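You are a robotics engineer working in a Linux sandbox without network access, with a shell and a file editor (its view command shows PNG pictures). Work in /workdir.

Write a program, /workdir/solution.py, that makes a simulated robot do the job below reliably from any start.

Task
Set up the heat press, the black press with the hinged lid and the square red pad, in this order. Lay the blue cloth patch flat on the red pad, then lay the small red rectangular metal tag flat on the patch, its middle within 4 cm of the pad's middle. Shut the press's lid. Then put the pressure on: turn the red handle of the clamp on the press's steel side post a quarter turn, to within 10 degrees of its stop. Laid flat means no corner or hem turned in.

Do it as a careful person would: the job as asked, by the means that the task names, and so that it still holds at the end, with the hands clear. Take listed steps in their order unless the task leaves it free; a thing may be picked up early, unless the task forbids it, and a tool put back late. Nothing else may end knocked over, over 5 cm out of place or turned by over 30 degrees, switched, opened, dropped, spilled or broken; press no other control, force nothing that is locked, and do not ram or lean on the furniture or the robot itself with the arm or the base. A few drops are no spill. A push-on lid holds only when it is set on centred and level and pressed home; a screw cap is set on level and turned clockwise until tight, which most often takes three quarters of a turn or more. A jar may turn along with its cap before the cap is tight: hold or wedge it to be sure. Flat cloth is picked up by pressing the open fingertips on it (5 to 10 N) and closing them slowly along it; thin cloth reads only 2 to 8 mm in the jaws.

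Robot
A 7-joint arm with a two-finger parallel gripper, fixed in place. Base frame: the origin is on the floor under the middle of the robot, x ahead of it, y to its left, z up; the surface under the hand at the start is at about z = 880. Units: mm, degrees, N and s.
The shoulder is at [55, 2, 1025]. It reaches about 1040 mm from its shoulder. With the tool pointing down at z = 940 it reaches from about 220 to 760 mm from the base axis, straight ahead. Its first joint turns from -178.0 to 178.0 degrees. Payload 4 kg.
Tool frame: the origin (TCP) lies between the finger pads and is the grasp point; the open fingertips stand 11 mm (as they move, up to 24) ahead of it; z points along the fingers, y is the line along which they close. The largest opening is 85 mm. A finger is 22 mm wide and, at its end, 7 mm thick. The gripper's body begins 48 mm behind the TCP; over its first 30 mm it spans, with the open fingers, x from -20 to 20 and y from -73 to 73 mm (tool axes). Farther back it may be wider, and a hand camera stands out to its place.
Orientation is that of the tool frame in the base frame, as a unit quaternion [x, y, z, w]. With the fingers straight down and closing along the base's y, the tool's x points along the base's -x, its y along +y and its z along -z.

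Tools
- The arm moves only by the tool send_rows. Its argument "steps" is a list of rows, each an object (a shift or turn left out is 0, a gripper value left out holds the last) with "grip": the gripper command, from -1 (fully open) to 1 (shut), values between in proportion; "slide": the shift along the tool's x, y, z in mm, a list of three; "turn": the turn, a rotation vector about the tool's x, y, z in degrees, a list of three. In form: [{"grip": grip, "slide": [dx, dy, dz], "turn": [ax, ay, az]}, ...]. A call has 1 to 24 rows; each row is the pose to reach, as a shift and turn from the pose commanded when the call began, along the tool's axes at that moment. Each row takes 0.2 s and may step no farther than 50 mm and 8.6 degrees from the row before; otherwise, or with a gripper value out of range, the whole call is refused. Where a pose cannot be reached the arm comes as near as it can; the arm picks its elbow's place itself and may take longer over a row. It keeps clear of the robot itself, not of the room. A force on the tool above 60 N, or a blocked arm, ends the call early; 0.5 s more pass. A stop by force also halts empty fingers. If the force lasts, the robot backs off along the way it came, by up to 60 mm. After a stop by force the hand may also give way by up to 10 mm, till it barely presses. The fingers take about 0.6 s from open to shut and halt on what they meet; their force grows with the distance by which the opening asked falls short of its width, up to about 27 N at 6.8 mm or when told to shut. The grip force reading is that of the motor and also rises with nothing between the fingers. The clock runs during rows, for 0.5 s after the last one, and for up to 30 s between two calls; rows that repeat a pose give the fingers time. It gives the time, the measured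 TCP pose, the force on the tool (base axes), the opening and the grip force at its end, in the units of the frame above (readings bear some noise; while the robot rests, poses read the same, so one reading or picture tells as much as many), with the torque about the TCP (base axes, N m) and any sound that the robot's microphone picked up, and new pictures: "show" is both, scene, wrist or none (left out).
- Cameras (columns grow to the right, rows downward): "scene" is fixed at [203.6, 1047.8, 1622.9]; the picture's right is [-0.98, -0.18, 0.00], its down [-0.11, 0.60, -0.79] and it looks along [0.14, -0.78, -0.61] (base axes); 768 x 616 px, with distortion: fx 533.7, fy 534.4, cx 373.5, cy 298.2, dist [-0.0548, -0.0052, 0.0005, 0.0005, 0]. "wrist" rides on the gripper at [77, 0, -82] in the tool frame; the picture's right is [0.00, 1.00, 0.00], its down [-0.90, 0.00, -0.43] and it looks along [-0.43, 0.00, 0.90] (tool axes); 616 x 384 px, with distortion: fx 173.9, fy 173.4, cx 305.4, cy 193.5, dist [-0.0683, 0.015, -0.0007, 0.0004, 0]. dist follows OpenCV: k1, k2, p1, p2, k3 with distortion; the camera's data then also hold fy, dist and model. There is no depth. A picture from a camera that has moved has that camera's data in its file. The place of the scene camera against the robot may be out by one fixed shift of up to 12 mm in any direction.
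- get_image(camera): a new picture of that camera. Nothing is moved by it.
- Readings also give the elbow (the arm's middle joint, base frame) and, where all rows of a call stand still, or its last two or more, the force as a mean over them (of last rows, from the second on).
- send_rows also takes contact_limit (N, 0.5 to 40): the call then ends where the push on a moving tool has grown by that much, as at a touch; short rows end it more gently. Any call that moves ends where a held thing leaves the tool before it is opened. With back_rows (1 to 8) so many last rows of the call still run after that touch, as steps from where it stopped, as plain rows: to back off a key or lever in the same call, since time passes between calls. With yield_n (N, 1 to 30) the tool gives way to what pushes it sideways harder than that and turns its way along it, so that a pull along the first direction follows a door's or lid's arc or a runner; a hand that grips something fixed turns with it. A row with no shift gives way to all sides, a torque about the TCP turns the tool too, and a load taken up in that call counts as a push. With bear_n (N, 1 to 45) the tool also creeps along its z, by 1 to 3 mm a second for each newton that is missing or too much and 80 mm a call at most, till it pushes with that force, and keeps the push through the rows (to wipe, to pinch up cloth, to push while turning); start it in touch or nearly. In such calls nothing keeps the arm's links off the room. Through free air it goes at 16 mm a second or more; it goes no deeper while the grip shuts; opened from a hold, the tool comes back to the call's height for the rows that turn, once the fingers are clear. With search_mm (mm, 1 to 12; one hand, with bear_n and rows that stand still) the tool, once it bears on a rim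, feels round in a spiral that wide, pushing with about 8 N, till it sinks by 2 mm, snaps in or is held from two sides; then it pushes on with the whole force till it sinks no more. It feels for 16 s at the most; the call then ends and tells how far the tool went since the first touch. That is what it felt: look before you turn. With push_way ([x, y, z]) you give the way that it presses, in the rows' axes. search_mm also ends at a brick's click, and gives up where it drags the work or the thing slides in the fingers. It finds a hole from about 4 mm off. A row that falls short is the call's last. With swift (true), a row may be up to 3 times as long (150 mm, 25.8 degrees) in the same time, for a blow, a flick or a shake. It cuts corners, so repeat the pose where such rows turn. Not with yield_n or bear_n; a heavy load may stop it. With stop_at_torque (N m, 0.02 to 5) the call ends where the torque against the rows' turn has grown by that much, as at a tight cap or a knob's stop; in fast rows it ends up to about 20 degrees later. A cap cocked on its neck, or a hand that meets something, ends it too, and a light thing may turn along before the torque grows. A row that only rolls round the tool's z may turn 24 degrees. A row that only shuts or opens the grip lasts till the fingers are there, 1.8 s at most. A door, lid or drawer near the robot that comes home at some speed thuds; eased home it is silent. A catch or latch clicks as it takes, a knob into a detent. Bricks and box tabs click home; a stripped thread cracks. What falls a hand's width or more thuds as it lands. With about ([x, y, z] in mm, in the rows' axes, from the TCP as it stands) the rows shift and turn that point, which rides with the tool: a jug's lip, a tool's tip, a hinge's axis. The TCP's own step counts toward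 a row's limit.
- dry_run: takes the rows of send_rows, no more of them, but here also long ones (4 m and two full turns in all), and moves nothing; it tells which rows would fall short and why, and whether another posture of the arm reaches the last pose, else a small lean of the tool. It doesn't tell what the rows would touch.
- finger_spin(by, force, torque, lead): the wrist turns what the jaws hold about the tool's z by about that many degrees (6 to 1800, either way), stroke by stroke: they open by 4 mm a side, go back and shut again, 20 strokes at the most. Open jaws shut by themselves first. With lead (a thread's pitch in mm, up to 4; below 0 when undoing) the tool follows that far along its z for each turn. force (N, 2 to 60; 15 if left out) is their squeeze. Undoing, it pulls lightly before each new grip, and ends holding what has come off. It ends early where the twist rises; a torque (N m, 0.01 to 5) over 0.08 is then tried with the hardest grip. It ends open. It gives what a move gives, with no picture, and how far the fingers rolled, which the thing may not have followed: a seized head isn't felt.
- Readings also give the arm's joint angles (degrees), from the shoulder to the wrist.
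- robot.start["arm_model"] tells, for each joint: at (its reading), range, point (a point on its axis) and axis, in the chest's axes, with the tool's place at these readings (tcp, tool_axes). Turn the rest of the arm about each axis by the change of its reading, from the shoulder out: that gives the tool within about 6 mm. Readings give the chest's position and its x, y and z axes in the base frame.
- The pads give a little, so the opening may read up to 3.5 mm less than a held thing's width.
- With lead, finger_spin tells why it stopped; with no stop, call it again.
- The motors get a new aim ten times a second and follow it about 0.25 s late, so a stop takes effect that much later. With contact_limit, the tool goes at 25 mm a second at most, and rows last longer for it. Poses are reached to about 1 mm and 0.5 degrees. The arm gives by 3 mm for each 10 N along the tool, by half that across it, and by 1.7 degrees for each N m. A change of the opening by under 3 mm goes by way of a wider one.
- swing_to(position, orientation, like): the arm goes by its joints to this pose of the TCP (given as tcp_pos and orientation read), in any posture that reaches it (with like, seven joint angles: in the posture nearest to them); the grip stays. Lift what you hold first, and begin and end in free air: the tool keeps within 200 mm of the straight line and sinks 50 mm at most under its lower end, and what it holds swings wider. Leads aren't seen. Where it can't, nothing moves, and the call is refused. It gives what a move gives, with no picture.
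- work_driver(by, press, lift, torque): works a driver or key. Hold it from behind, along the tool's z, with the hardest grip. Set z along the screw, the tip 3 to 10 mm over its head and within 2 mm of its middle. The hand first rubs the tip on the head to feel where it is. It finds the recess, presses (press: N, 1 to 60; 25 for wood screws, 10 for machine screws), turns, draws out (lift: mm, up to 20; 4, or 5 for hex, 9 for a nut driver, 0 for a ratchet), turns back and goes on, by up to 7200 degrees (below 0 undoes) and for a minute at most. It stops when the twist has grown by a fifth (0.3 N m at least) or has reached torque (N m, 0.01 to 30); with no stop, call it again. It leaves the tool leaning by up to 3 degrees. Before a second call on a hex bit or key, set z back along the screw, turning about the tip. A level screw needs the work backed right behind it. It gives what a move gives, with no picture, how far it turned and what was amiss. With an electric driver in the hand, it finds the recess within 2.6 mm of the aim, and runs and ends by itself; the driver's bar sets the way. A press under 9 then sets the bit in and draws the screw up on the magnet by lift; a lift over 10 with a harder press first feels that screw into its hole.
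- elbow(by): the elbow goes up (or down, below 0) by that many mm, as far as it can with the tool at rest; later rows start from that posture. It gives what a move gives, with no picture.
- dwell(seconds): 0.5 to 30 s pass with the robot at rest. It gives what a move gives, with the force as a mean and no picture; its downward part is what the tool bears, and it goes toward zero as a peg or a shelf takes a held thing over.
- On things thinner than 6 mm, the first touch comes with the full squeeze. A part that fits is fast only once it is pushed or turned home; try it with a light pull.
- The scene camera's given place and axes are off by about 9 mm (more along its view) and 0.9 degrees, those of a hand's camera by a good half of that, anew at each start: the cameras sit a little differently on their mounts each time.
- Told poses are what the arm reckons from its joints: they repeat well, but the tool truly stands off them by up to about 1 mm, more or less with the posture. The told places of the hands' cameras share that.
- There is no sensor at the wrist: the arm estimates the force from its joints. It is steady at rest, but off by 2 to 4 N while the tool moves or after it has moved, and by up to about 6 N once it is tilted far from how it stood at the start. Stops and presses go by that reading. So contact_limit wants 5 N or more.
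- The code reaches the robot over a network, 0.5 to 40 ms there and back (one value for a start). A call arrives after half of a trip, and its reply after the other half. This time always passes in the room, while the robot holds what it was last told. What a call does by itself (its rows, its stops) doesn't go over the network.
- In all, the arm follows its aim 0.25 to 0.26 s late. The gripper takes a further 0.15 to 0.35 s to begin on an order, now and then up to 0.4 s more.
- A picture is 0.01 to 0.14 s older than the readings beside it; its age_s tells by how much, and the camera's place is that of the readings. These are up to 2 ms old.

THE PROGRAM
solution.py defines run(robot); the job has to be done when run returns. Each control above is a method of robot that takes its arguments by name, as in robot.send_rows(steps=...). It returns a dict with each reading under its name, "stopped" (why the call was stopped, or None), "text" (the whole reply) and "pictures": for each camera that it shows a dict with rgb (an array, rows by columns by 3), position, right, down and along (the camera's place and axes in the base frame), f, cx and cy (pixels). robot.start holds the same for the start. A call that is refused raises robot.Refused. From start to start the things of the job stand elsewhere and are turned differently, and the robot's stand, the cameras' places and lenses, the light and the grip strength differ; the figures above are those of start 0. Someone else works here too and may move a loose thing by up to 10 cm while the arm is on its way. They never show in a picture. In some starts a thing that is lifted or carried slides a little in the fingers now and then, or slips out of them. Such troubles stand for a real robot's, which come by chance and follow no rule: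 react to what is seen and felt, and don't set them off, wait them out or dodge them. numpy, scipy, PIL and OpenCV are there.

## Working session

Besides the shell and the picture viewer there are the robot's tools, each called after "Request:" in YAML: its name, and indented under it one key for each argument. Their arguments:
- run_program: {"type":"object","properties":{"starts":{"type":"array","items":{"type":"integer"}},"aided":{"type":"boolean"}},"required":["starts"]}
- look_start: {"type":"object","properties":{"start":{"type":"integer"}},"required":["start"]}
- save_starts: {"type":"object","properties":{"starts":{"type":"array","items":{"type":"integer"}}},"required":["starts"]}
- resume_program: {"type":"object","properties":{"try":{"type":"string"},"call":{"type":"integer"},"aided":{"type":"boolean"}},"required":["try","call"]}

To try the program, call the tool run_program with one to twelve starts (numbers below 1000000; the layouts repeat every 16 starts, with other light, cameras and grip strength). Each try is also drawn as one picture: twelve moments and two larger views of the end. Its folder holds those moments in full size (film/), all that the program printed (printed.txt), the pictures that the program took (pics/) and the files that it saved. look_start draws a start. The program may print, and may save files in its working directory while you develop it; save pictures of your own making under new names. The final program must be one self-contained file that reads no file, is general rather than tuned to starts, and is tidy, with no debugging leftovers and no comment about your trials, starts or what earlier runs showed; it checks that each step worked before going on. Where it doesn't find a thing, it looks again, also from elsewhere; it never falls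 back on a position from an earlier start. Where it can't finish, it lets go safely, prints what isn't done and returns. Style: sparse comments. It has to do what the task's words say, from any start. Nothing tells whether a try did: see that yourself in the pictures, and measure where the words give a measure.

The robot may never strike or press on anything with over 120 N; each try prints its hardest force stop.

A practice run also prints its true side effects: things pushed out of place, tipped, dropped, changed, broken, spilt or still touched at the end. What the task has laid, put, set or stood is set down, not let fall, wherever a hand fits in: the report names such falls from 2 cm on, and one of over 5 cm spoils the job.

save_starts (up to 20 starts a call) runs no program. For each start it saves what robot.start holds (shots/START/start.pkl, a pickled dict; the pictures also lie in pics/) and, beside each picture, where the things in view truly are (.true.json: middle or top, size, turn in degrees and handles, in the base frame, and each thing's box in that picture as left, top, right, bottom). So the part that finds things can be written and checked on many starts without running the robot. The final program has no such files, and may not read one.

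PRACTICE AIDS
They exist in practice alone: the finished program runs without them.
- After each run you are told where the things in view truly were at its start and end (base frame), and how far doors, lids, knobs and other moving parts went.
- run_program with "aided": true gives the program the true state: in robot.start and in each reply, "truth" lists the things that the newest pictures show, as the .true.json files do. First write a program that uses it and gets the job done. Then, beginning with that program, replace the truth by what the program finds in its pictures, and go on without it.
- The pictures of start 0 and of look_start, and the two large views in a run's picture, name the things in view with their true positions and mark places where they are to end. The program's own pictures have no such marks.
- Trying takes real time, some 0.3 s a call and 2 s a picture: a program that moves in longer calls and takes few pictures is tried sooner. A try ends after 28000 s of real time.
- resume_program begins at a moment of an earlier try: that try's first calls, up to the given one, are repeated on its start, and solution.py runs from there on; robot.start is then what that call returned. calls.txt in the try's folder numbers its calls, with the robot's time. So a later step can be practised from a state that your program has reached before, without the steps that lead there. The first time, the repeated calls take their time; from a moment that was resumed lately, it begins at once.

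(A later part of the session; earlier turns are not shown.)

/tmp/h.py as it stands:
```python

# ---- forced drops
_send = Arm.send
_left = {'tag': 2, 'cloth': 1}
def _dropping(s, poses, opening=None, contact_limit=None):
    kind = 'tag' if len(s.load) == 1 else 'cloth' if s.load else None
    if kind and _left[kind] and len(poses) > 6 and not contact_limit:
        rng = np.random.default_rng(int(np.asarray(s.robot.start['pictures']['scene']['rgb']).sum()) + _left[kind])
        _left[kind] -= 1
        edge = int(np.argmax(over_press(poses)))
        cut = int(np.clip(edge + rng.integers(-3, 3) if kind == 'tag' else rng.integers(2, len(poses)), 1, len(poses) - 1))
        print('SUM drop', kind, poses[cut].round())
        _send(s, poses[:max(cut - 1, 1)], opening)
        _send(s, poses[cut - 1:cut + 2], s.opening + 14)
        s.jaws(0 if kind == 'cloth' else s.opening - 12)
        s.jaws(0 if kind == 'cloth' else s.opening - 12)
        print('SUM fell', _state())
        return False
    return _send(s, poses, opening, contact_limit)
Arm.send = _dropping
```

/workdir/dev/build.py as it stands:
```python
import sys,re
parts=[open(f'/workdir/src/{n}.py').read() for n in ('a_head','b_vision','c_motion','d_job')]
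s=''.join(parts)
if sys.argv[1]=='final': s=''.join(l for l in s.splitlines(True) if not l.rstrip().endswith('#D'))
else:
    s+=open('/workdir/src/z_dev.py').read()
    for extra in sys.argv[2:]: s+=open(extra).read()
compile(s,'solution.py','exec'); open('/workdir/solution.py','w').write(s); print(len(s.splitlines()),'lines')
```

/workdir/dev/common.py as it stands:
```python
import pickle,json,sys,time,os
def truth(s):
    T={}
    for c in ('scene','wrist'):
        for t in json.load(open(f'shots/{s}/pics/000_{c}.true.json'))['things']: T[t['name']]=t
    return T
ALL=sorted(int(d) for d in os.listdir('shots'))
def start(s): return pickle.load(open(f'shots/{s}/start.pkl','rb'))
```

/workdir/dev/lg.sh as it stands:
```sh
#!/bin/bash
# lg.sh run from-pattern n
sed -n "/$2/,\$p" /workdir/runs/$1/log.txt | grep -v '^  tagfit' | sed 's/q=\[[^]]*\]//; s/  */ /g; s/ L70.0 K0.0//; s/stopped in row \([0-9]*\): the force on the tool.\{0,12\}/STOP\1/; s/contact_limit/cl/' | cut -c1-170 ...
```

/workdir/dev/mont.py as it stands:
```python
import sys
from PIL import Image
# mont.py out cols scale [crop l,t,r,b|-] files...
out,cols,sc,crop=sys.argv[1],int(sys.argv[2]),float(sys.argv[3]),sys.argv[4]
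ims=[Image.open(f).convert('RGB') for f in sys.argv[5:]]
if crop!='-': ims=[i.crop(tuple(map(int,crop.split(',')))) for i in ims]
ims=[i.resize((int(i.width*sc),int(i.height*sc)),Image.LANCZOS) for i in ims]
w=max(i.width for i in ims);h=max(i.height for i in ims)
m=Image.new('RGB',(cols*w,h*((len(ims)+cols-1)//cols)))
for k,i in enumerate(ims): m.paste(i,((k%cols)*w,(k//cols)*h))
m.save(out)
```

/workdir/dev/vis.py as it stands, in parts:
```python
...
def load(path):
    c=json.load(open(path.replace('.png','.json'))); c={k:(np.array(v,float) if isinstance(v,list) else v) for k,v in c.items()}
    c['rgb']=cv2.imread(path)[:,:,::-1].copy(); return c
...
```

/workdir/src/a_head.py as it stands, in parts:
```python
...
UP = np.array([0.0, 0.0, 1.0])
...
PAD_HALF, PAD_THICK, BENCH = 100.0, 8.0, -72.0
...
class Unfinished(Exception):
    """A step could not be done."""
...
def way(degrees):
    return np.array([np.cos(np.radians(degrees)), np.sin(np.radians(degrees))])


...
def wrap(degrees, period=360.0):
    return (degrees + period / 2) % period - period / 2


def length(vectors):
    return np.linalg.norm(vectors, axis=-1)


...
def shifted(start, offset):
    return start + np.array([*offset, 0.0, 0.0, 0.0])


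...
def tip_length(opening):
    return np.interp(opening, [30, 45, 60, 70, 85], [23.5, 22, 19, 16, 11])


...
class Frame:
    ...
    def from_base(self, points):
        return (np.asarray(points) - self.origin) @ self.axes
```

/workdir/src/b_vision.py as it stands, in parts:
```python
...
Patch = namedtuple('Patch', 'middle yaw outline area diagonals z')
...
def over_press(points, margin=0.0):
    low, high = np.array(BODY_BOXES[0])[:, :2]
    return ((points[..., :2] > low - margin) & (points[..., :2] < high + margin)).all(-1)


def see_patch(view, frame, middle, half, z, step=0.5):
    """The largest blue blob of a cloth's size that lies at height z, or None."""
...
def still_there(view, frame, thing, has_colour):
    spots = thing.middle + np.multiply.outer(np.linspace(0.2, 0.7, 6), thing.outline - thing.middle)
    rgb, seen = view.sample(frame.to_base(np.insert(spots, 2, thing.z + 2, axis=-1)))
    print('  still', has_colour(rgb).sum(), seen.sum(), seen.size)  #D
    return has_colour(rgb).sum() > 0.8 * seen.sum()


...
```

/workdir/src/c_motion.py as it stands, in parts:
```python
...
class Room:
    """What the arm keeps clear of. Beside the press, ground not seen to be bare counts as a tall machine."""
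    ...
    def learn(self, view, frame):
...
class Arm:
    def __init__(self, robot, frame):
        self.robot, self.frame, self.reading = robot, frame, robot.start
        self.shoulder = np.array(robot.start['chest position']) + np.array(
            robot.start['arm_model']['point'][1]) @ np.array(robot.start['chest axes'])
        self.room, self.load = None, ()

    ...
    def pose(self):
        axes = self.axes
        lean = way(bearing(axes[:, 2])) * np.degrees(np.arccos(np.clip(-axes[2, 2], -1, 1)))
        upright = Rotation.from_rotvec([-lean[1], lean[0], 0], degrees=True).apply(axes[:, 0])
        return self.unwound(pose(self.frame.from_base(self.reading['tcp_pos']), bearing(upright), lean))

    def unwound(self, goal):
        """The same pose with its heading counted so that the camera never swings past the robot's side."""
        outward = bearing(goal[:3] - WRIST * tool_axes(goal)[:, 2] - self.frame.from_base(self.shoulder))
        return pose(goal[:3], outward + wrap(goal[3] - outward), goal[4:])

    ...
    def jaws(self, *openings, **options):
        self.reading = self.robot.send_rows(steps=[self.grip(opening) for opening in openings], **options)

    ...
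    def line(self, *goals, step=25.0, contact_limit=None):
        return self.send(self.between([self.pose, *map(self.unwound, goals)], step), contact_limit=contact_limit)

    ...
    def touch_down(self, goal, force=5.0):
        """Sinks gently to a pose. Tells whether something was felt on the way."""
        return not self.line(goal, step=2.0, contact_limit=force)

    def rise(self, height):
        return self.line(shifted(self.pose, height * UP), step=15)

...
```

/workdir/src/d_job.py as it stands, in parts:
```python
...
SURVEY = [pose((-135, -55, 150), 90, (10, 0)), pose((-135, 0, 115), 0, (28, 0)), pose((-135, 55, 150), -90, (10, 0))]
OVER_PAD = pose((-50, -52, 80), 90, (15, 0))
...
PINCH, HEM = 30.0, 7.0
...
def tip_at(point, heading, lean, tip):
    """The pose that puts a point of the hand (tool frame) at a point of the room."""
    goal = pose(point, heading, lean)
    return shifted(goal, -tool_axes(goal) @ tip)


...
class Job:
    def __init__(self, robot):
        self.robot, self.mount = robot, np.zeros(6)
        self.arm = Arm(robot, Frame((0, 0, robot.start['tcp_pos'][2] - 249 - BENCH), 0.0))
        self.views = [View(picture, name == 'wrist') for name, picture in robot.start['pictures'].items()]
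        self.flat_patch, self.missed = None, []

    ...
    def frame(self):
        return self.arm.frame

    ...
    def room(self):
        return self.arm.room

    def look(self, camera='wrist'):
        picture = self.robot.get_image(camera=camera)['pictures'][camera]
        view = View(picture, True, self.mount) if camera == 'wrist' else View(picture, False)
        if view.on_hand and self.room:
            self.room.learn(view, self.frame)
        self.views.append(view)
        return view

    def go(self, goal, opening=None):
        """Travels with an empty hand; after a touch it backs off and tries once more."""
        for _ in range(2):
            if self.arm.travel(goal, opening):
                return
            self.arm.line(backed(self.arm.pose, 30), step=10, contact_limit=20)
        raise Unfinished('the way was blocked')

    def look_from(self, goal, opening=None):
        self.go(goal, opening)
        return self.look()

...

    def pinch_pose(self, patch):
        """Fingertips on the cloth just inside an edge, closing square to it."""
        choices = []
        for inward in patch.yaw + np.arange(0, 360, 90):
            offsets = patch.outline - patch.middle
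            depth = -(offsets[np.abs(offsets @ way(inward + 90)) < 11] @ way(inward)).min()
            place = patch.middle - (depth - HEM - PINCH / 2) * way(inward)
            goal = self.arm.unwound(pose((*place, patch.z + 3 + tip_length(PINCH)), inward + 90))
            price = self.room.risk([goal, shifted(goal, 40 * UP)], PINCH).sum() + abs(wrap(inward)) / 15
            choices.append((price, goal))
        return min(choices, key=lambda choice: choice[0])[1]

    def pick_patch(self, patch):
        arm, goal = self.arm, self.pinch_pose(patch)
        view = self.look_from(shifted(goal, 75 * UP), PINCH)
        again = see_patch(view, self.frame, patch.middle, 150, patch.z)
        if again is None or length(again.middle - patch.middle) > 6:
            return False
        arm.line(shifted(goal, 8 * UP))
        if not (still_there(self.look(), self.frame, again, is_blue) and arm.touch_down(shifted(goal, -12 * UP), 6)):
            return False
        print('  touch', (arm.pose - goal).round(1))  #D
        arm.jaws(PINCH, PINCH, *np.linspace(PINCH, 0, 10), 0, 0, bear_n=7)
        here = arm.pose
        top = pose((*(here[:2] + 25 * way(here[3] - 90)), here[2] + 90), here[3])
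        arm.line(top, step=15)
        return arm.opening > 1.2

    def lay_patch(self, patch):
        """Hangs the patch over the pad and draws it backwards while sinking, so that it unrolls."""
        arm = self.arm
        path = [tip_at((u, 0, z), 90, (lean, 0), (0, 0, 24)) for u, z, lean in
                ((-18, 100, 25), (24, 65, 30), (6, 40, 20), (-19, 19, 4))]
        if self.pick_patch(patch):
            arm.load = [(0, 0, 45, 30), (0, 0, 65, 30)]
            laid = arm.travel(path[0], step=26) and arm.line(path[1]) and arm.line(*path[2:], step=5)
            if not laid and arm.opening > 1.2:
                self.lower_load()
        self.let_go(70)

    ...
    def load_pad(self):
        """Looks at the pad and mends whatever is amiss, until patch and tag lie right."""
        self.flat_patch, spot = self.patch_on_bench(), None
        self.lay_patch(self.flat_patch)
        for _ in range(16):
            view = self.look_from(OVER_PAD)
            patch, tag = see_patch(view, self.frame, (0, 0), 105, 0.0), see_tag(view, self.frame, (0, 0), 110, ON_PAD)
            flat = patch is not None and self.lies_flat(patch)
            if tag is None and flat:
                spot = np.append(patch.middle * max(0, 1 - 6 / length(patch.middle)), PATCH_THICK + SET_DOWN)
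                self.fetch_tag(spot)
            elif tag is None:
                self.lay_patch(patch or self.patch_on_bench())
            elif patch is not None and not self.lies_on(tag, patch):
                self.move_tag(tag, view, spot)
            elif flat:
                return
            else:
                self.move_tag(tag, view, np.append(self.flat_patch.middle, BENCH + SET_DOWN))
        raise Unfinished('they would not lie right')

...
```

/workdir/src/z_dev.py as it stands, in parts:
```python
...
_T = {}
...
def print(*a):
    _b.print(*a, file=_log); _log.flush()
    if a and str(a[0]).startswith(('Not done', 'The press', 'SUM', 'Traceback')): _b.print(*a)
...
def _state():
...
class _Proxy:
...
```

```bash
cd /workdir; dev/lg.sh 015_start16 'SUM fell' 30 | cut -c1-150; echo; dev/lg.sh 015_start24 'SUM fell' 32 | grep -v pic | cut -c1-150; echo; grep -E "patch|stations" runs/015_start29/log.txt | cut -c1-170; ls runs/015_start16/pics | grep png | tr '\n' ' '
```

```text
SUM fell C[-140,125,-59]0.54 T[-89,437,-71]y105t0
[24] send_3 t=46 p=[ 344 331 1074] F=[0 0 1] o=70.4 
[25] send_3 t=47 p=[ 336 332 1118] F=[0 0 1] o=70.4 
travel [-50. -52. 80. 90. 15. 0.] 6 gap,spare [31, 136]
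[26] send_6 t=49 p=[ 435 178 1032] F=[0 0 2] o=70.4 
[27] pic wrist 
travel [-146. 67. 38. 90. 0. 0.] 5 gap,spare [33, 184]
[28] send_5 t=52 p=[337 298 990] F=[-1 0 1] o=70.4 
[29] pic wrist 
travel [-133. 156. 30. -5. 0. 0.] 14 gap,spare [34, 164]
[30] send_14 t=55 p=[350 387 980] F=[-2 1 2] o=30.4 
[31] pic wrist 
[32] send_3 t=57 p=[350 387 981] F=[-2 1 3] o=70.4 
[33] send_3 t=58 p=[ 351 386 1026] F=[-1 0 1] o=70.4 
travel [-50. -52. 80. 90. 15. 0.] 15 gap,spare [31, 144]
[34] send_15 t=61 p=[ 434 178 1030] F=[0 1 0] o=70.4 
[35] pic wrist 
travel [-145. 67. 38. 90. 0. 0.] 5 gap,spare [33, 184]
[36] send_5 t=64 p=[340 298 990] F=[ 0 -1 1] o=70.4 
[37] pic wrist 
travel [-134. 157. 30. -5. 0. 0.] 14 gap,spare [33, 164]
[38] send_14 t=67 p=[350 386 980] F=[-1 0 1] o=30.4 
[39] pic wrist 
[40] send_3 t=68 p=[350 386 981] F=[0 0 1] o=70.4 
[41] send_3 t=70 p=[ 350 387 1026] F=[-1 -1 1] o=70.4 
travel [-50. -52. 80. 90. 15. 0.] 15 gap,spare [31, 145]
[42] send_15 t=73 p=[ 434 178 1031] F=[2 0 0] o=70.4 
[43] pic wrist 
travel [-145. 68. 38. 90. 0. 0.] 5 gap,spare [33, 184]
[44] send_5 t=75 p=[338 298 988] F=[0 0 1] o=70.4 

SUM fell C[-168,60,-65]1.0 T[-260,441,-71]y-123t0
[25] send_3 t=46 p=[ 469 263 1071] F=[ 0 -1 0] o=70.4 
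[26] send_3 t=47 p=[ 453 263 1113] F=[ 0 -2 0] o=70.4 
travel [-50. -52. 80. 90. 15. 0.] 4 gap,spare [31, 180]
[27] send_4 t=48 p=[ 486 177 1028] F=[ 1 -2 1] o=70.4 
travel [-175. 24. 38. 90. 0. 0.] 5 gap,spare [41, 189]
[29] send_5 t=50 p=[360 253 988] F=[ 1 -1 -1] o=70.4 
travel [-199. 59. 30. 90. 0. 0.] 2 gap,spare [49, 191]
[31] send_2 t=52 p=[336 287 978] F=[ 2 -2 0] o=30.4 
[33] send_3 t=53 p=[336 287 912] F=[ 0 -1 1] o=30.4 C[-167,60,-66]1.0 T[-260,441,-71]y-123t0
 still 3943 3990 5034
[35] send_10 {'cl': 6} t=54 p=[335 287 910] F=[ 0 -2 2] o=29.9 STOP5C[-168,60,-66]1.0 T[-260,441,-71]y-123t0
 touch [-0.7 -0.4 6.1 -0.3 -0.2 -0.1]
[36] send_14 {'bear_n': 7} t=58 p=[337 288 910] F=[ 2 -2 7] o=8.1 C[-174,62,-64]0.88 T[-260,441,-71]y-123t0
[37] send_7 t=60 p=[361 287 996] F=[ 1 -2 -1] o=7.6 C[-167,62,0]0.35 T[-260,441,-71]y-123t0
travel [-28. 0. 122. 90. 25. 0.] 10 gap,spare [41, 124]
[38] send_10 t=62 p=[ 508 229 1072] F=[ 0 -1 0] o=6.9 C[-10,6,80]0.37 T[-260,441,-71]y-123t0
[39] send_3 t=64 p=[ 547 230 1034] F=[1 0 1] o=6.4 C[31,7,44]0.38 T[-260,441,-71]y-123t0
[40] send_12 t=67 p=[515 229 993] F=[ 0 -1 0] o=6.0 C[4,6,14]0.87 T[-260,441,-71]y-123t0
[41] send_3 t=69 p=[515 229 993] F=[0 0 0] o=69.9 C[7,7,12]0.98 T[-260,441,-71]y-123t0
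[42] send_3 t=70 p=[ 512 229 1038] F=[-1 -1 -2] o=69.9 
travel [-50. -52. 80. 90. 15. 0.] 2 gap,spare [31, 180]
[43] send_2 t=71 p=[ 485 178 1028] F=[ 0 -1 0] o=69.9 
 patch [9.1 2.5] 10511.75 [130.9 148.5] ref 10333.37654876709 [134.5 145.5]
travel [-254. 344. 78. 90. 0. 0.] 13 gap,spare [58, 36]
[46] send_13 t=76 p=[ 283 572 1026] F=[ 0 -1 -1] o=69.9 

  patch [-15.9  -1.9] 5806.25 [109.8 121.1] ref 10239.25075912464 [133.5 144.8]
  patch [-16.1  -0.2] 5604.0 [110.5 120.7] ref 10239.25075912464 [133.5 144.8]
  patch [-16.7   1.7] 5524.25 [112.7 118.3] ref 10239.25075912464 [133.5 144.8]
  patch [-17.   -0.5] 5563.375 [114.8 116.9] ref 10239.25075912464 [133.5 144.8]
  patch [-15.8   1.7] 5624.375 [114.6 116.2] ref 10239.25075912464 [133.5 144.8]
  patch [-13.5  -0.9] 5646.75 [114. 114.] ref 10239.25075912464 [133.5 144.8]
  patch [-16.6  -2.1] 5810.125 [114.4 115.2] ref 10239.25075912464 [133.5 144.8]
  patch [-12.2  -2.3] 5900.25 [113.6 115.6] ref 10239.25075912464 [133.5 144.8]
  patch [-10.1  -2.7] 6199.25 [115.9 116.6] ref 10239.25075912464 [133.5 144.8]
  patch [-8.6 -1.1] 6316.125 [115.8 117.2] ref 10239.25075912464 [133.5 144.8]
  patch [-4.8 -0.3] 6628.75 [117.  119.7] ref 10239.25075912464 [133.5 144.8]
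  patch [-5.2 -1.3] 6706.25 [115.6 121. ] ref 10239.25075912464 [133.5 144.8]
  patch [-5.6 -0.9] 6925.25 [116.6 122.9] ref 10239.25075912464 [133.5 144.8]
  patch [-11.7  -2.8] 10314.375 [135.1 145.8] ref 10239.25075912464 [133.5 144.8]
  stations [[-108, 401, -17, 188, 24, 3], [-165, 160, -17, 184, 24, 2], [-165, 160, 52, 184, 24, 2], [-8, -1, 52, 180, 24, 0]]
  stations [[-162, 160, -18, 186, 19, 2], [-162, 160, 52, 186, 19, 2], [-6, -1, 52, 165, 18, -5], [-6, -1, 52, 165, 18, -5]]
  stations [[-163, 161, -17, 190, 19, 3], [-163, 161, 52, 190, 19, 3], [-6, -1, 52, 165, 18, -5], [-6, -1, 52, 165, 18, -5]]
  patch [-11.4  -1.8] 10349.0 [135.7 146.2] ref 10239.25075912464 [133.5 144.8]
000_scene.png 000_wrist.png 004_wrist.png 008_wrist.png 010_wrist.png 013_wrist.png 015_wrist.png 017_wrist.png 019_wrist.png 033_wrist.png 036_wrist.png 038_wrist.png 043_wrist.png 046_wrist.png 048_wrist.png 053_wrist.png 056_wrist.png 058_wrist.png 063_wrist.png 066_wrist.png 068_wrist.png 073_wrist.png 076_wrist.png 078_wrist.png 083_wrist.png 086_wrist.png 088_wrist.png 093_wrist.png 095_wrist.png 098_wrist.png 102_wrist.png 105_wrist.png 107_wrist.png 112_wrist.png 114_wrist.png 116_wrist.png 121_wrist.png 123_wrist.png 126_wrist.png 130_wrist.png 132_wrist.png 135_wrist.png 139_wrist.png 141_wrist.png 144_wrist.png 148_wrist.png 150_wrist.png 153_wrist.png 157_wrist.png 159_wrist.png 162_wrist.png 166_wrist.png 168_wrist.png 171_wrist.png 175_wrist.png 177_wrist.png 180_wrist.png 
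```

```bash
cd /workdir && dev/lg.sh 015_start29 'SUM fell' 48 | grep -v travel | cut -c1-130 | sed 's/ T\[.*//' ; sed -n '38,48p' runs/015_start29/calls.txt | cut -c1-120; ls runs/015_start29/pics | grep png | tr '\n' ' ' | cut -c1-500
```

```text
SUM fell C[-209,171,-64]0.56
[23] send_3 t=46 p=[ 509 -66 1074] F=[1 1 0] o=71.0 
[24] send_3 t=47 p=[ 507 -62 1119] F=[1 2 0] o=71.0 
[25] send_7 t=49 p=[ 467 -288 1032] F=[1 2 2] o=71.0 
[26] pic wrist 
[27] send_7 t=52 p=[485 -39 991] F=[1 1 2] o=71.0 
[28] pic wrist 
[29] send_2 t=53 p=[510 -15 982] F=[0 1 2] o=30.8 
[30] pic wrist 
[31] send_3 t=54 p=[511 -14 915] F=[2 1 2] o=30.8 C[-209,171,-65]0.57
[32] pic wrist 
 still 3478 3505 3696
[33] send_10 {'cl': 6} t=56 p=[512 -14 910] F=[1 2 3] o=30.8 STOP6C[-210,171,-66]0.55
 touch [ 0.2 1.1 3.7 -0.3 0.2 -0.1]
[34] send_14 {'bear_n': 7} t=60 p=[511 -14 910] F=[0 1 8] o=7.0 C[-210,171,-64]0.4
[35] send_7 t=62 p=[526 -35 998] F=[ 2 1 -1] o=6.6 C[-187,167,20]0.36
[36] send_12 t=65 p=[ 520 -266 1074] F=[0 2 0] o=6.2 C[-18,0,97]0.37
[37] send_3 t=66 p=[ 549 -294 1038] F=[0 3 1] o=6.2 C[23,0,62]0.38
[38] send_12 t=70 p=[ 525 -271 996] F=[2 3 1] o=5.1 C[-21,-1,16]0.36
[39] send_3 t=71 p=[ 525 -271 996] F=[2 2 1] o=69.8 C[-18,-2,8]0.56
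[40] send_3 t=72 p=[ 522 -269 1041] F=[0 1 1] o=69.8 
[41] send_2 t=73 p=[ 468 -288 1032] F=[2 3 0] o=69.8 
[42] pic wrist 
 patch [-15.9 -1.9] 5806.25 [109.8 121.1] ref 10239.25075912464 [133.5 144.8]
[43] send_3 t=75 p=[ 524 -273 1054] F=[-1 1 0] o=30.0 
[44] pic wrist 
[45] send_3 t=76 p=[ 524 -273 987] F=[2 1 1] o=30.0 C[-18,-2,7]0.56
[46] pic wrist 
 still 3537 3559 3696
[47] send_11 {'cl': 6} t=78 p=[ 525 -273 982] F=[0 2 4] o=30.0 STOP6C[-18,-2,6]0.55
 touch [ 0.4 0.5 3.7 -0.1 -0. 0.3]
[48] send_14 {'bear_n': 7} t=82 p=[ 524 -273 982] F=[-1 2 7] o=8.2 C[-19,-2,9]0.38
[49] send_7 t=84 p=[ 541 -286 1061] F=[-7 8 -9] o=7.4 C[1,0,84]0.37
[50] send_5 t=86 p=[ 524 -268 1081] F=[1 1 0] o=7.4 C[-12,0,105]0.37
[51] send_3 t=87 p=[ 548 -294 1038] F=[0 2 0] o=7.0 C[24,-1,62]0.36
[52] send_12 t=90 p=[ 526 -271 996] F=[0 2 1] o=7.0 C[-19,0,17]0.38
[53] send_3 t=92 p=[ 526 -272 995] F=[0 1 1] o=70.6 C[-17,0,8]0.55
[54] send_3 t=93 p=[ 523 -269 1040] F=[ 2 1 -1] o=70.6 
[55] send_2 t=94 p=[ 468 -288 1032] F=[1 2 0] o=70.6 
[56] pic wrist 
38 69.6 s send_rows
39 71.3 s send_rows
40 72.4 s send_rows
41 73.3 s send_rows
42 73.3 s get_image
43 74.8 s send_rows
44 74.8 s get_image
45 76.0 s send_rows
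46 76.0 s get_image
47 77.8 s send_rows
48 82.3 s send_rows
000_scene.png 000_wrist.png 003_wrist.png 007_wrist.png 009_wrist.png 012_wrist.png 014_wrist.png 016_wrist.png 019_wrist.png 033_wrist.png 035_wrist.png 037_wrist.png 040_wrist.png 053_wrist.png 055_wrist.png 057_wrist.png 070_wrist.png 074_wrist.png 076_wrist.png 088_wrist.png 092_wrist.png 094_wrist.png 106_wrist.png 109_wrist.png 112_wrist.png 124_wrist.png 126_wrist.png 128_wrist.png 140_wrist.png 143_wrist.png 145_wrist.png 157_wrist.png 160_wrist.png 162_wrist.png 174_wrist.png 177_wrist.
```

```bash
cd /workdir && python3 dev/mont.py pics/a.png 3 1 - runs/015_start29/pics/{035,053,070}_wrist.png runs/015_start16/pics/036_wrist.png runs/015_start27/pics/$(ls runs/015_start27/pics | grep wrist.png | sed -n 10p) runs/015_start24/pics/$(ls runs/015_start24/pics | grep wrist.png | sed -n 13p)
```

```text
(no output)
```

View /workdir/pics/a.png

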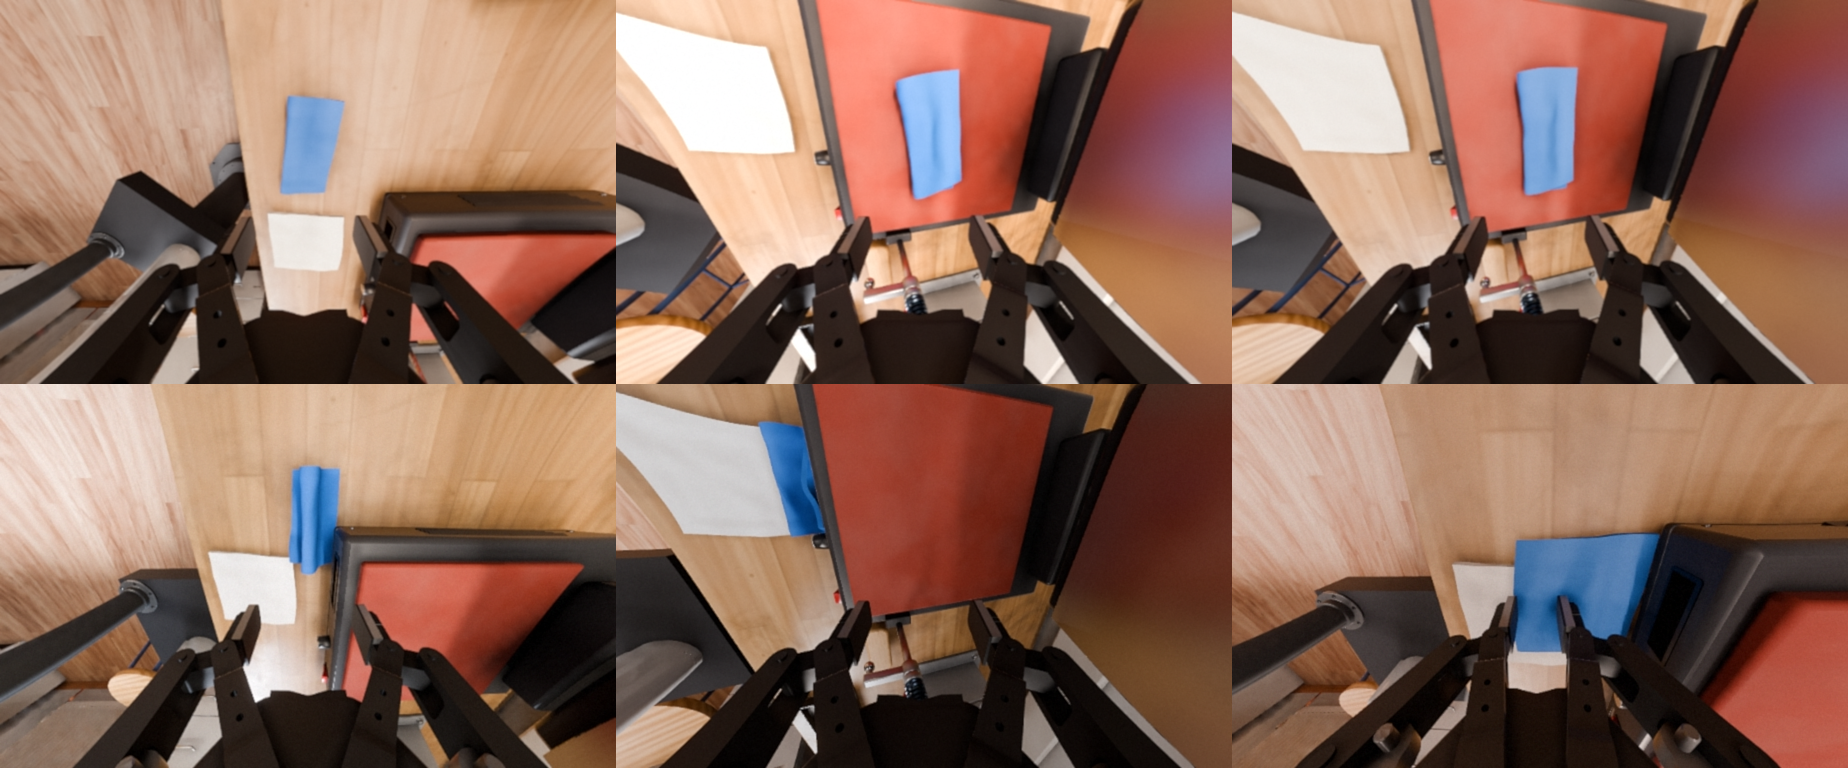

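```bash
cd /workdir && cat > dev/h_stroke.py <<'E'

def run(robot):
    robot = _Proxy(robot); job = Job(robot); arm = job.arm
    p = _T['heat press pad']; arm.frame = Frame(p['top'], p['yaw'] + 90); job.mount = np.array([1.2, 4.8, -3.2, -0.2, -0.1, -0.6])
    arm.room = Room(arm.frame.from_base(arm.shoulder)); arm.room.bare[:] = True; arm.room.learn(job.look(), job.frame)
    for k in range(3):
        patch = see_patch(job.look_from(OVER_PAD), job.frame, (0, 0), 130, 0.0)
        c = _T['blue cloth patch']
        print('SUM', patch.middle.round(), patch.area, _state(), job.frame.from_base(np.array(c.get('own_corners', c.get('corners')))).round().tolist())
        front = patch.outline[np.abs(patch.outline[:, 1] - patch.middle[1]) < 11, 0].min()
        a = tip_at((front + 22, patch.middle[1], 5), 90, (15, 0), (0, 0, 24))
        job.go(shifted(a, 20 * UP), 0)
        arm.touch_down(shifted(a, -8 * UP))
        print('SUM touch', (arm.pose - a).round(1), arm.reading['wrist_force'])
        arm.line(shifted(arm.pose, (-40, 0, 0)), step=5)
        print('SUM', arm.reading['wrist_force'], _state())
        arm.rise(30)
    patch = see_patch(job.look_from(OVER_PAD), job.frame, (0, 0), 130, 0.0)
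    print('SUM', patch.middle.round(), patch.area, _state(), c)
E
python3 - <<'E'
import json
print([t for t in json.load(open('/workdir/shots/0/pics/000_scene.true.json'))['things'] if 'blue cloth' in t['name']])
E
python3 dev/build.py dev dev/h_stroke.py
```

```text
[{'name': 'blue cloth patch', 'centre': [274.0, 397.0, 883.0], 'corners': [[224.0, 451.0, 883.0], [224.0, 352.0, 886.0], [322.0, 344.0, 884.0], [322.0, 443.0, 885.0]], 'top_z': 886.0, 'own_corners': [[224.0, 451.0, 883.0], [224.0, 352.0, 886.0], [322.0, 344.0, 884.0], [322.0, 443.0, 885.0]], 'lies_open': 1.0, 'box': [375, 373, 436, 426]}]
1005 lines
```

Request:
resume_program:
  try: "015_start29"
  call: 42
  aided: true

```text
start 29: the program crashed; ended at 99 s after 21 calls; force stops 0; side effects: none; picture: runs/016_start29/film.png
truly, at the start (base frame, mm): blue cloth patch middle [510.0, -19.0, 883.0], its own corners [[513.0, 55.0, 883.0], [443.0, -15.0, 886.0], [506.0, -91.0, 884.0], [577.0, -21.0, 885.0]], 100% lying open; heat press pad top [541.0, -286.0, 952.0], turned -135.0 degrees; red aluminium tag middle [751.0, 72.0, 881.0], turned -37.0 degrees; heat press lid middle [608.0, -354.0, 1102.0], turned to 70.0 degrees (shut 0.0, open 70.0); heat press clamp lever middle [386.0, -358.0, 1014.0], turned to 0.0 degrees (shut 0.0, open 90.0); white cloth patch middle [418.0, -111.0, 883.0], its own corners [[421.0, -37.0, 884.0], [350.0, -107.0, 883.0], [414.0, -183.0, 883.0], [485.0, -113.0, 883.0]], 100% lying open; heat press heat dial middle [440.0, -214.0, 917.0], turned to 0.0 degrees (shut 0.0, open 240.0); heat press power switch middle [397.0, -263.0, 915.0], turned to -0.0 degrees (shut 0.0, open 24.0); heat press clamp sleeve middle [420.0, -330.0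, 1024.0], slid to -0.0 (shut 0.0, open 10.0); teal button badge middle [658.0, 92.0, 883.0], turned -135.0 degrees; badge press lever middle [775.0, -54.0, 1146.0], turned to -0.0 degrees (shut 0.0, open 80.0); yellow button badge middle [700.0, 134.0, 883.0], turned -135.0 degrees; heat press middle [557.0, -306.0, 967.0], turned -135.0 degrees; badge press ram middle [806.0, -28.0, 1036.0], slid to -0.0 (shut 0.0, open 43.0)
truly, at the end (base frame, mm): blue cloth patch middle [432.0, -192.0, 897.0], its own corners [[477.0, -177.0, 914.0], [386.0, -214.0, 909.0], [403.0, -233.0, 919.0], [483.0, -178.0, 911.0]], 44% lying open; heat press pad top [541.0, -286.0, 952.0], turned -135.0 degrees; heat press lid middle [608.0, -354.0, 1102.0], turned to 69.9 degrees (shut 0.0, open 70.0); heat press clamp lever middle [386.0, -358.0, 1014.0], turned to 0.0 degrees (shut 0.0, open 90.0); heat press clamp sleeve middle [420.0, -330.0, 1024.0], slid to -0.0 (shut 0.0, open 10.0); heat press power switch middle [397.0, -263.0, 915.0], turned to -0.0 degrees (shut 0.0, open 24.0); heat press heat dial middle [440.0, -214.0, 917.0], turned to 0.0 degrees (shut 0.0, open 240.0); heat press middle [557.0, -306.0, 967.0], turned -135.0 degrees; swarf brush middle [339.0, -368.0, 897.0], turned -135.0 degrees; white cloth patch middle [418.0, -111.0, 883.0], its own corners [[421.0, -37.0, 884.0], [350.0, -107.0, 883.0], [414.0, -183.0, 883.0], [485.0, -113.0, 883.0]], 100% lying open; heat press cord middle [680.0, -468.0, 900.0]; heat press plug middle [698.0, -514.0, 980.0], turned -135.0 degrees; scrap granulator lid middle [293.0, -590.0, 1106.0], turned to -0.0 degrees (shut 0.0, open 100.0); badge press lever middle [775.0, -54.0, 1146.0], turned to -0.0 degrees (shut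 0.0, open 80.0); yellow failed print middle [117.0, -435.0, 893.0], turned -132.0 degrees; fourteen millimetre spanner middle [674.0, -532.0, 1313.0], turned -135.0 degrees
truly, parts that move: heat press lid turns from 0 (shut) to 70 (open) degrees: 70 at the start, 69.9 to 70 on the way, 69.9 at the end; heat press clamp lever turns from 0 (shut) to 90 (open) degrees: 0 at the start, 0 to 0 on the way, 0 at the end; heat press heat dial turns from 0 (shut) to 240 (open) degrees: 0 at the start, 0 to 0 on the way, 0 at the end; heat press power switch turns from 0 (shut) to 24 (open) degrees: -0 at the start, -0 to -0 on the way, -0 at the end; heat press clamp sleeve slides from 0 (shut) to 10 (open) mm: -0 at the start, -0 to -0 on the way, -0 at the end; badge press lever turns from 0 (shut) to 80 (open) degrees: -0 at the start, -0 to -0 on the way, -0 at the end; badge press ram slides from 0 (shut) to 43 (open) mm: -0 at the start, -0 to -0 on the way, -0 at the end; scrap granulator lid turns from 0 (shut) to 100 (open) degrees: -0 at the start, -0 to -0 on the way, -0 at the end
SUM [-17.  -3.] 5828.625 C[-18,-2,8]0.56 T[-104,401,-71]y8t0 L70.0 K0.0 [[1.0, 54.0, 10.0], [13.0, -44.0, 7.0], [6.0, -52.0, 4.0], [-8.0, 46.0, 3.0]]
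SUM touch [ 0.1 -0.5  1.9 -0.   0.  -0. ] [1.6, 1.9, 2.0]
SUM [1.4, 0.7, 3.6] C[-58,-2,7]0.56 T[-104,401,-71]y8t0 L70.0 K0.0
SUM [-59.  -3.] 5896.875 C[-58,-2,8]0.57 T[-104,401,-71]y8t0 L70.0 K0.0 [[-39.0, 54.0, 10.0], [-28.0, -45.0, 7.0], [-34.0, -52.0, 4.0], [-47.0, 46.0, 3.0]]
SUM touch [ 0.6  0.3  1.9  0.4 -0.1  0.1] [2.0, 1.8, 3.0]
SUM [1.4, 1.5, 1.2] C[-98,-1,4]0.54 T[-104,401,-71]y8t0 L70.0 K0.0
SUM [-100.   -2.] 5045.5 C[-99,-2,4]0.54 T[-104,401,-71]y8t0 L70.0 K0.0 [[-79.0, 54.0, 14.0], [-72.0, -45.0, 9.0], [-77.0, -53.0, 5.0], [-87.0, 46.0, 4.0]]
SUM touch [ 0.1  0.6  0.6 -0.   0.  -0. ] [-1.1, 1.5, 2.9]
SUM [2.4, 2.3, 0.6] C[-143,-10,-55]0.44 T[-104,401,-71]y8t0 L69.9 K0.0
Traceback (most recent call last):
  File "solution.py", line 1005, in run
    print('SUM', patch.middle.round(), patch.area, _state(), c)
                 ^^^^^^^^^^^^
AttributeError: 'NoneType' object has no attribute 'middle'
```

```bash
cd /workdir && python3 - <<'E'
def sub(f,a,b):
    s=open(f).read(); assert s.count(a)==1,(f,a,s.count(a)); open(f,'w').write(s.replace(a,b))
J='src/d_job.py'
s=open(J).read()
i,j=s.index("    def pinch_pose"),s.index("    def lay_patch")
s=s[:i]+'''    def pinch_pose(self, patch):
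        """Fingertips on the cloth just inside an edge, closing square to it. Each new try favours another edge."""
        choices = []
        for inward in patch.yaw + np.arange(0, 360, 90):
            offsets = patch.outline - patch.middle
            depth = -(offsets[np.abs(offsets @ way(inward + 90)) < 11] @ way(inward)).min()
            place = patch.middle - (depth - HEM - PINCH / 2) * way(inward)
            goal = self.arm.unwound(pose((*place, patch.z + 3 + tip_length(PINCH)), inward + 90))
            risk = self.room.risk([shifted(goal, 15 * UP), shifted(goal, 75 * UP)], PINCH).sum()
            choices.append((risk + abs(wrap(inward - 90 * self.pinches)) / 20, goal))
        print('  pinch', [(round(p, 1), g[:4].round().tolist()) for p, g in choices])  #D
        return min(choices, key=lambda choice: choice[0])[1]

    def reach_patch(self, patch):
        """Brings the fingertips just over the cloth, following it if it is moved. None if it is lost."""
        for _ in range(4):
            goal = self.pinch_pose(patch)
            view = self.look_from(shifted(goal, 75 * UP), PINCH)
            planned, patch = patch, see_patch(view, self.frame, patch.middle, 150, patch.z)
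            if patch is None:
                return None
            if length(patch.middle - planned.middle) < 6:
                self.arm.line(shifted(goal, 10 * UP), contact_limit=15 if over_press(goal, 70) else None)
                return goal if still_there(self.look(), self.frame, patch, is_blue) else None
        return None

    def pick_patch(self, patch):
        arm, goal = self.arm, self.reach_patch(patch)
        self.pinches += 1
        if goal is None or not arm.touch_down(shifted(goal, -12 * UP), 6):
            return False
        print('  touch', (arm.pose - goal).round(1))  #D
        arm.jaws(PINCH, PINCH, *np.linspace(PINCH, 0, 10), 0, 0, bear_n=7)
        here = arm.pose
        lean = (25 * over_press(here), 0)
        arm.line(pose(here[:3] + (*(25 * way(here[3] - 90)), 90), here[3], lean), step=15)
        return arm.opening > 1.2

'''+s[j:]
open(J,'w').write(s)
sub(J,"self.flat_patch, self.missed = None, []","self.flat_patch, self.pinches, self.missed = None, 0, []")
sub(J,"for _ in range(16):","for _ in range(24):")
open('dev/h_relay.py','w').write('''
_pob = Job.patch_on_bench
def _first(s):
    if s.flat_patch is None:
        s.flat_patch = Patch(np.array([-211., 167]), 0, None, 10300, np.array([134., 145]), BENCH); s.pinches = 1
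        Job.lay_patch, keep = (lambda s, p: setattr(Job, 'lay_patch', keep)), Job.lay_patch
        return s.flat_patch
    return _pob(s)
Job.patch_on_bench = _first
def _stop(s, spot): raise Unfinished('test over')
Job.fetch_tag = _stop
''')
E
python3 dev/build.py dev dev/h_relay.py; grep -n -B3 "SUM fell" runs/015_start{16,21,27}/log.txt | grep -o "start[0-9]*\|\[[0-9]*\] send" | tr '\n' ' '
```

```text
1007 lines
start16 [21] send start16 [22] send start16 [23] send start16 start21 [21] send start21 [22] send start21 [23] send start21 start27 [22] send start27 [23] send start27 [24] send start27 
```

Request:
resume_program:
  try: "015_start29"
  call: 42
  aided: true

```text
start 29: the program ran to its end; ended at 109 s after 8 calls; force stops 0; side effects: none; picture: runs/017_start29/film.png
truly, at the start (base frame, mm): blue cloth patch middle [510.0, -19.0, 883.0], its own corners [[513.0, 55.0, 883.0], [443.0, -15.0, 886.0], [506.0, -91.0, 884.0], [577.0, -21.0, 885.0]], 100% lying open; heat press pad top [541.0, -286.0, 952.0], turned -135.0 degrees; red aluminium tag middle [751.0, 72.0, 881.0], turned -37.0 degrees; heat press lid middle [608.0, -354.0, 1102.0], turned to 70.0 degrees (shut 0.0, open 70.0); heat press clamp lever middle [386.0, -358.0, 1014.0], turned to 0.0 degrees (shut 0.0, open 90.0); white cloth patch middle [418.0, -111.0, 883.0], its own corners [[421.0, -37.0, 884.0], [350.0, -107.0, 883.0], [414.0, -183.0, 883.0], [485.0, -113.0, 883.0]], 100% lying open; heat press heat dial middle [440.0, -214.0, 917.0], turned to 0.0 degrees (shut 0.0, open 240.0); heat press power switch middle [397.0, -263.0, 915.0], turned to -0.0 degrees (shut 0.0, open 24.0); heat press clamp sleeve middle [420.0, -330.0, 1024.0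], slid to -0.0 (shut 0.0, open 10.0); teal button badge middle [658.0, 92.0, 883.0], turned -135.0 degrees; badge press lever middle [775.0, -54.0, 1146.0], turned to -0.0 degrees (shut 0.0, open 80.0); yellow button badge middle [700.0, 134.0, 883.0], turned -135.0 degrees; heat press middle [557.0, -306.0, 967.0], turned -135.0 degrees; badge press ram middle [806.0, -28.0, 1036.0], slid to -0.0 (shut 0.0, open 43.0)
truly, at the end (base frame, mm): blue cloth patch middle [526.0, -275.0, 960.0], its own corners [[580.0, -248.0, 962.0], [519.0, -326.0, 959.0], [508.0, -327.0, 956.0], [568.0, -248.0, 955.0]], 56% lying open; heat press pad top [541.0, -286.0, 952.0], turned -135.0 degrees; red aluminium tag middle [751.0, 72.0, 881.0], turned -37.0 degrees; heat press lid middle [608.0, -354.0, 1102.0], turned to 70.0 degrees (shut 0.0, open 70.0); heat press clamp lever middle [386.0, -358.0, 1014.0], turned to 0.0 degrees (shut 0.0, open 90.0); red failed print middle [152.0, -400.0, 893.0], turned -133.0 degrees; yellow failed print middle [117.0, -435.0, 893.0], turned -132.0 degrees; failed prints tray middle [99.0, -453.0, 889.0], turned -135.0 degrees; green failed print middle [81.0, -470.0, 893.0], turned -136.0 degrees; white failed print middle [46.0, -506.0, 893.0], turned -141.0 degrees; heat press clamp sleeve middle [420.0, -330.0, 1024.0], slid to -0.0 (shut 0.0, open 10.0); scrap granulator lid middle [293.0, -590.0, 1106.0], turned to -0.0 degrees (shut 0.0, open 100.0); swarf brush middle [339.0, -368.0, 897.0], turned -135.0 degrees; heat press power switch middle [397.0, -263.0, 915.0], turned to -0.0 degrees (shut 0.0, open 24.0); heat press heat dial middle [440.0, -214.0, 917.0], turned to 0.0 degrees (shut 0.0, open 240.0); scrap granulator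 flake box middle [291.0, -588.0, 915.0], slid to 0.0 (shut 0.0, open 100.0)
truly, parts that move: heat press lid turns from 0 (shut) to 70 (open) degrees: 70 at the start, 70 to 70 on the way, 70 at the end; heat press clamp lever turns from 0 (shut) to 90 (open) degrees: 0 at the start, 0 to 0 on the way, 0 at the end; heat press heat dial turns from 0 (shut) to 240 (open) degrees: 0 at the start, 0 to 0 on the way, 0 at the end; heat press power switch turns from 0 (shut) to 24 (open) degrees: -0 at the start, -0 to -0 on the way, -0 at the end; heat press clamp sleeve slides from 0 (shut) to 10 (open) mm: -0 at the start, -0 to -0 on the way, -0 at the end; badge press lever turns from 0 (shut) to 80 (open) degrees: -0 at the start, -0 to -0 on the way, -0 at the end; badge press ram slides from 0 (shut) to 43 (open) mm: -0 at the start, -0 to -0 on the way, -0 at the end; scrap granulator lid turns from 0 (shut) to 100 (open) degrees: -0 at the start, -0 to -0 on the way, -0 at the end
Not done: find the press; lay the patch and the tag; shut the lid; turn the clamp (the press was not found).
SUM end C[-18,-2,8]0.56 T[-104,401,-71]y8t0 L70.0 K0.0 cpu 2
```

```bash
cd /workdir && cat >> dev/h_relay.py <<'E'
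def _fp(job):
    arm = job.arm; p = _T['heat press pad']; arm.frame = Frame(p['top'], p['yaw'] + 90); job.mount = np.array(MOUNT)
    arm.room = Room(arm.frame.from_base(arm.shoulder)); job.views = []; job.look(); job.look_from(SURVEY[0])
Job.find_press = _fp
E
sed 's/MOUNT/[1.2, 4.8, -3.2, -0.2, -0.1, -0.6]/' dev/h_relay.py > /tmp/h.py; python3 dev/build.py dev /tmp/h.py; python3 - <<'E'
exec(open('/workdir/dev/common.py').read().replace("'shots'","'/workdir/shots'").replace("f'shots","f'/workdir/shots"))
import numpy as np
z=np.array([[start(s)['tcp_pos'][2], truth(s).get('heat press pad',{}).get('top',[0,0,np.nan])[2], start(s)['chest position'][2]] for s in ALL]); print(np.nanmin(z,0),np.nanmax(z,0))
E
```

```text
1011 lines
[1128.7  952.  1024.6] [1129.8  952.  1025. ]
```

Request:
resume_program:
  try: "015_start29"
  call: 42
  aided: true

```text
start 29: the program ran to its end; ended at 557 s after 303 calls; force stops 0; side effects: none; picture: runs/018_start29/film.png
truly, at the start (base frame, mm): blue cloth patch middle [510.0, -19.0, 883.0], its own corners [[513.0, 55.0, 883.0], [443.0, -15.0, 886.0], [506.0, -91.0, 884.0], [577.0, -21.0, 885.0]], 100% lying open; heat press pad top [541.0, -286.0, 952.0], turned -135.0 degrees; red aluminium tag middle [751.0, 72.0, 881.0], turned -37.0 degrees; heat press lid middle [608.0, -354.0, 1102.0], turned to 70.0 degrees (shut 0.0, open 70.0); heat press clamp lever middle [386.0, -358.0, 1014.0], turned to 0.0 degrees (shut 0.0, open 90.0); white cloth patch middle [418.0, -111.0, 883.0], its own corners [[421.0, -37.0, 884.0], [350.0, -107.0, 883.0], [414.0, -183.0, 883.0], [485.0, -113.0, 883.0]], 100% lying open; heat press heat dial middle [440.0, -214.0, 917.0], turned to 0.0 degrees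 (shut 0.0, open 240.0); heat press power switch middle [397.0, -263.0, 915.0], turned to -0.0 degrees (shut 0.0, open 24.0); heat press clamp sleeve middle [420.0, -330.0, 1024.0], slid to -0.0 (shut 0.0, open 10.0); teal button badge middle [658.0, 92.0, 883.0], turned -135.0 degrees; badge press lever middle [775.0, -54.0, 1146.0], turned to -0.0 degrees (shut 0.0, open 80.0); yellow button badge middle [700.0, 134.0, 883.0], turned -135.0 degrees; heat press middle [557.0, -306.0, 967.0], turned -135.0 degrees; badge press ram middle [806.0, -28.0, 1036.0], slid to -0.0 (shut 0.0, open 43.0)
truly, at the end (base frame, mm): blue cloth patch middle [534.0, -275.0, 956.0], its own corners [[530.0, -201.0, 955.0], [467.0, -277.0, 959.0], [537.0, -346.0, 956.0], [600.0, -271.0, 956.0]], 100% lying open; heat press pad top [541.0, -286.0, 952.0], turned -135.0 degrees; heat press lid middle [608.0, -354.0, 1102.0], turned to 70.0 degrees (shut 0.0, open 70.0); heat press clamp lever middle [386.0, -358.0, 1014.0], turned to 0.0 degrees (shut 0.0, open 90.0); heat press clamp sleeve middle [420.0, -330.0, 1024.0], slid to -0.0 (shut 0.0, open 10.0); heat press heat dial middle [440.0, -214.0, 917.0], turned to 0.0 degrees (shut 0.0, open 240.0); heat press power switch middle [397.0, -263.0, 915.0], turned to -0.0 degrees (shut 0.0, open 24.0); heat press middle [557.0, -306.0, 967.0], turned -135.0 degrees; swarf brush middle [339.0, -368.0, 897.0], turned -135.0 degrees; white cloth patch middle [418.0, -111.0, 883.0], its own corners [[421.0, -37.0, 884.0], [350.0, -107.0, 883.0], [414.0, -183.0, 883.0], [485.0, -113.0, 883.0]], 100% lying open; heat press cord middle [680.0, -468.0, 900.0]; heat press plug middle [698.0, -514.0, 980.0], turned -135.0 degrees; scrap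 granulator lid middle [293.0, -590.0, 1106.0], turned to -0.0 degrees (shut 0.0, open 100.0); scrap granulator flake box middle [291.0, -588.0, 915.0], slid to 0.0 (shut 0.0, open 100.0); badge press lever middle [775.0, -54.0, 1146.0], turned to -0.0 degrees (shut 0.0, open 80.0); fourteen millimetre spanner middle [674.0, -532.0, 1313.0], turned -135.0 degrees
truly, parts that move: heat press lid turns from 0 (shut) to 70 (open) degrees: 70 at the start, 70 to 70 on the way, 70 at the end; heat press clamp lever turns from 0 (shut) to 90 (open) degrees: 0 at the start, 0 to 0 on the way, 0 at the end; heat press heat dial turns from 0 (shut) to 240 (open) degrees: 0 at the start, 0 to 0 on the way, 0 at the end; heat press power switch turns from 0 (shut) to 24 (open) degrees: -0 at the start, -0 to -0 on the way, -0 at the end; heat press clamp sleeve slides from 0 (shut) to 10 (open) mm: -0 at the start, -0 to -0 on the way, -0 at the end; badge press lever turns from 0 (shut) to 80 (open) degrees: -0 at the start, -0 to -0 on the way, -0 at the end; badge press ram slides from 0 (shut) to 43 (open) mm: -0 at the start, -0 to -0 on the way, -0 at the end; scrap granulator lid turns from 0 (shut) to 100 (open) degrees: -0 at the start, -0 to -0 on the way, -0 at the end
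Not done: lay the patch and the tag; shut the lid; turn the clamp (test over).
SUM end C[-12,2,4]1.0 L70.0 K0.0 cpu 14
```

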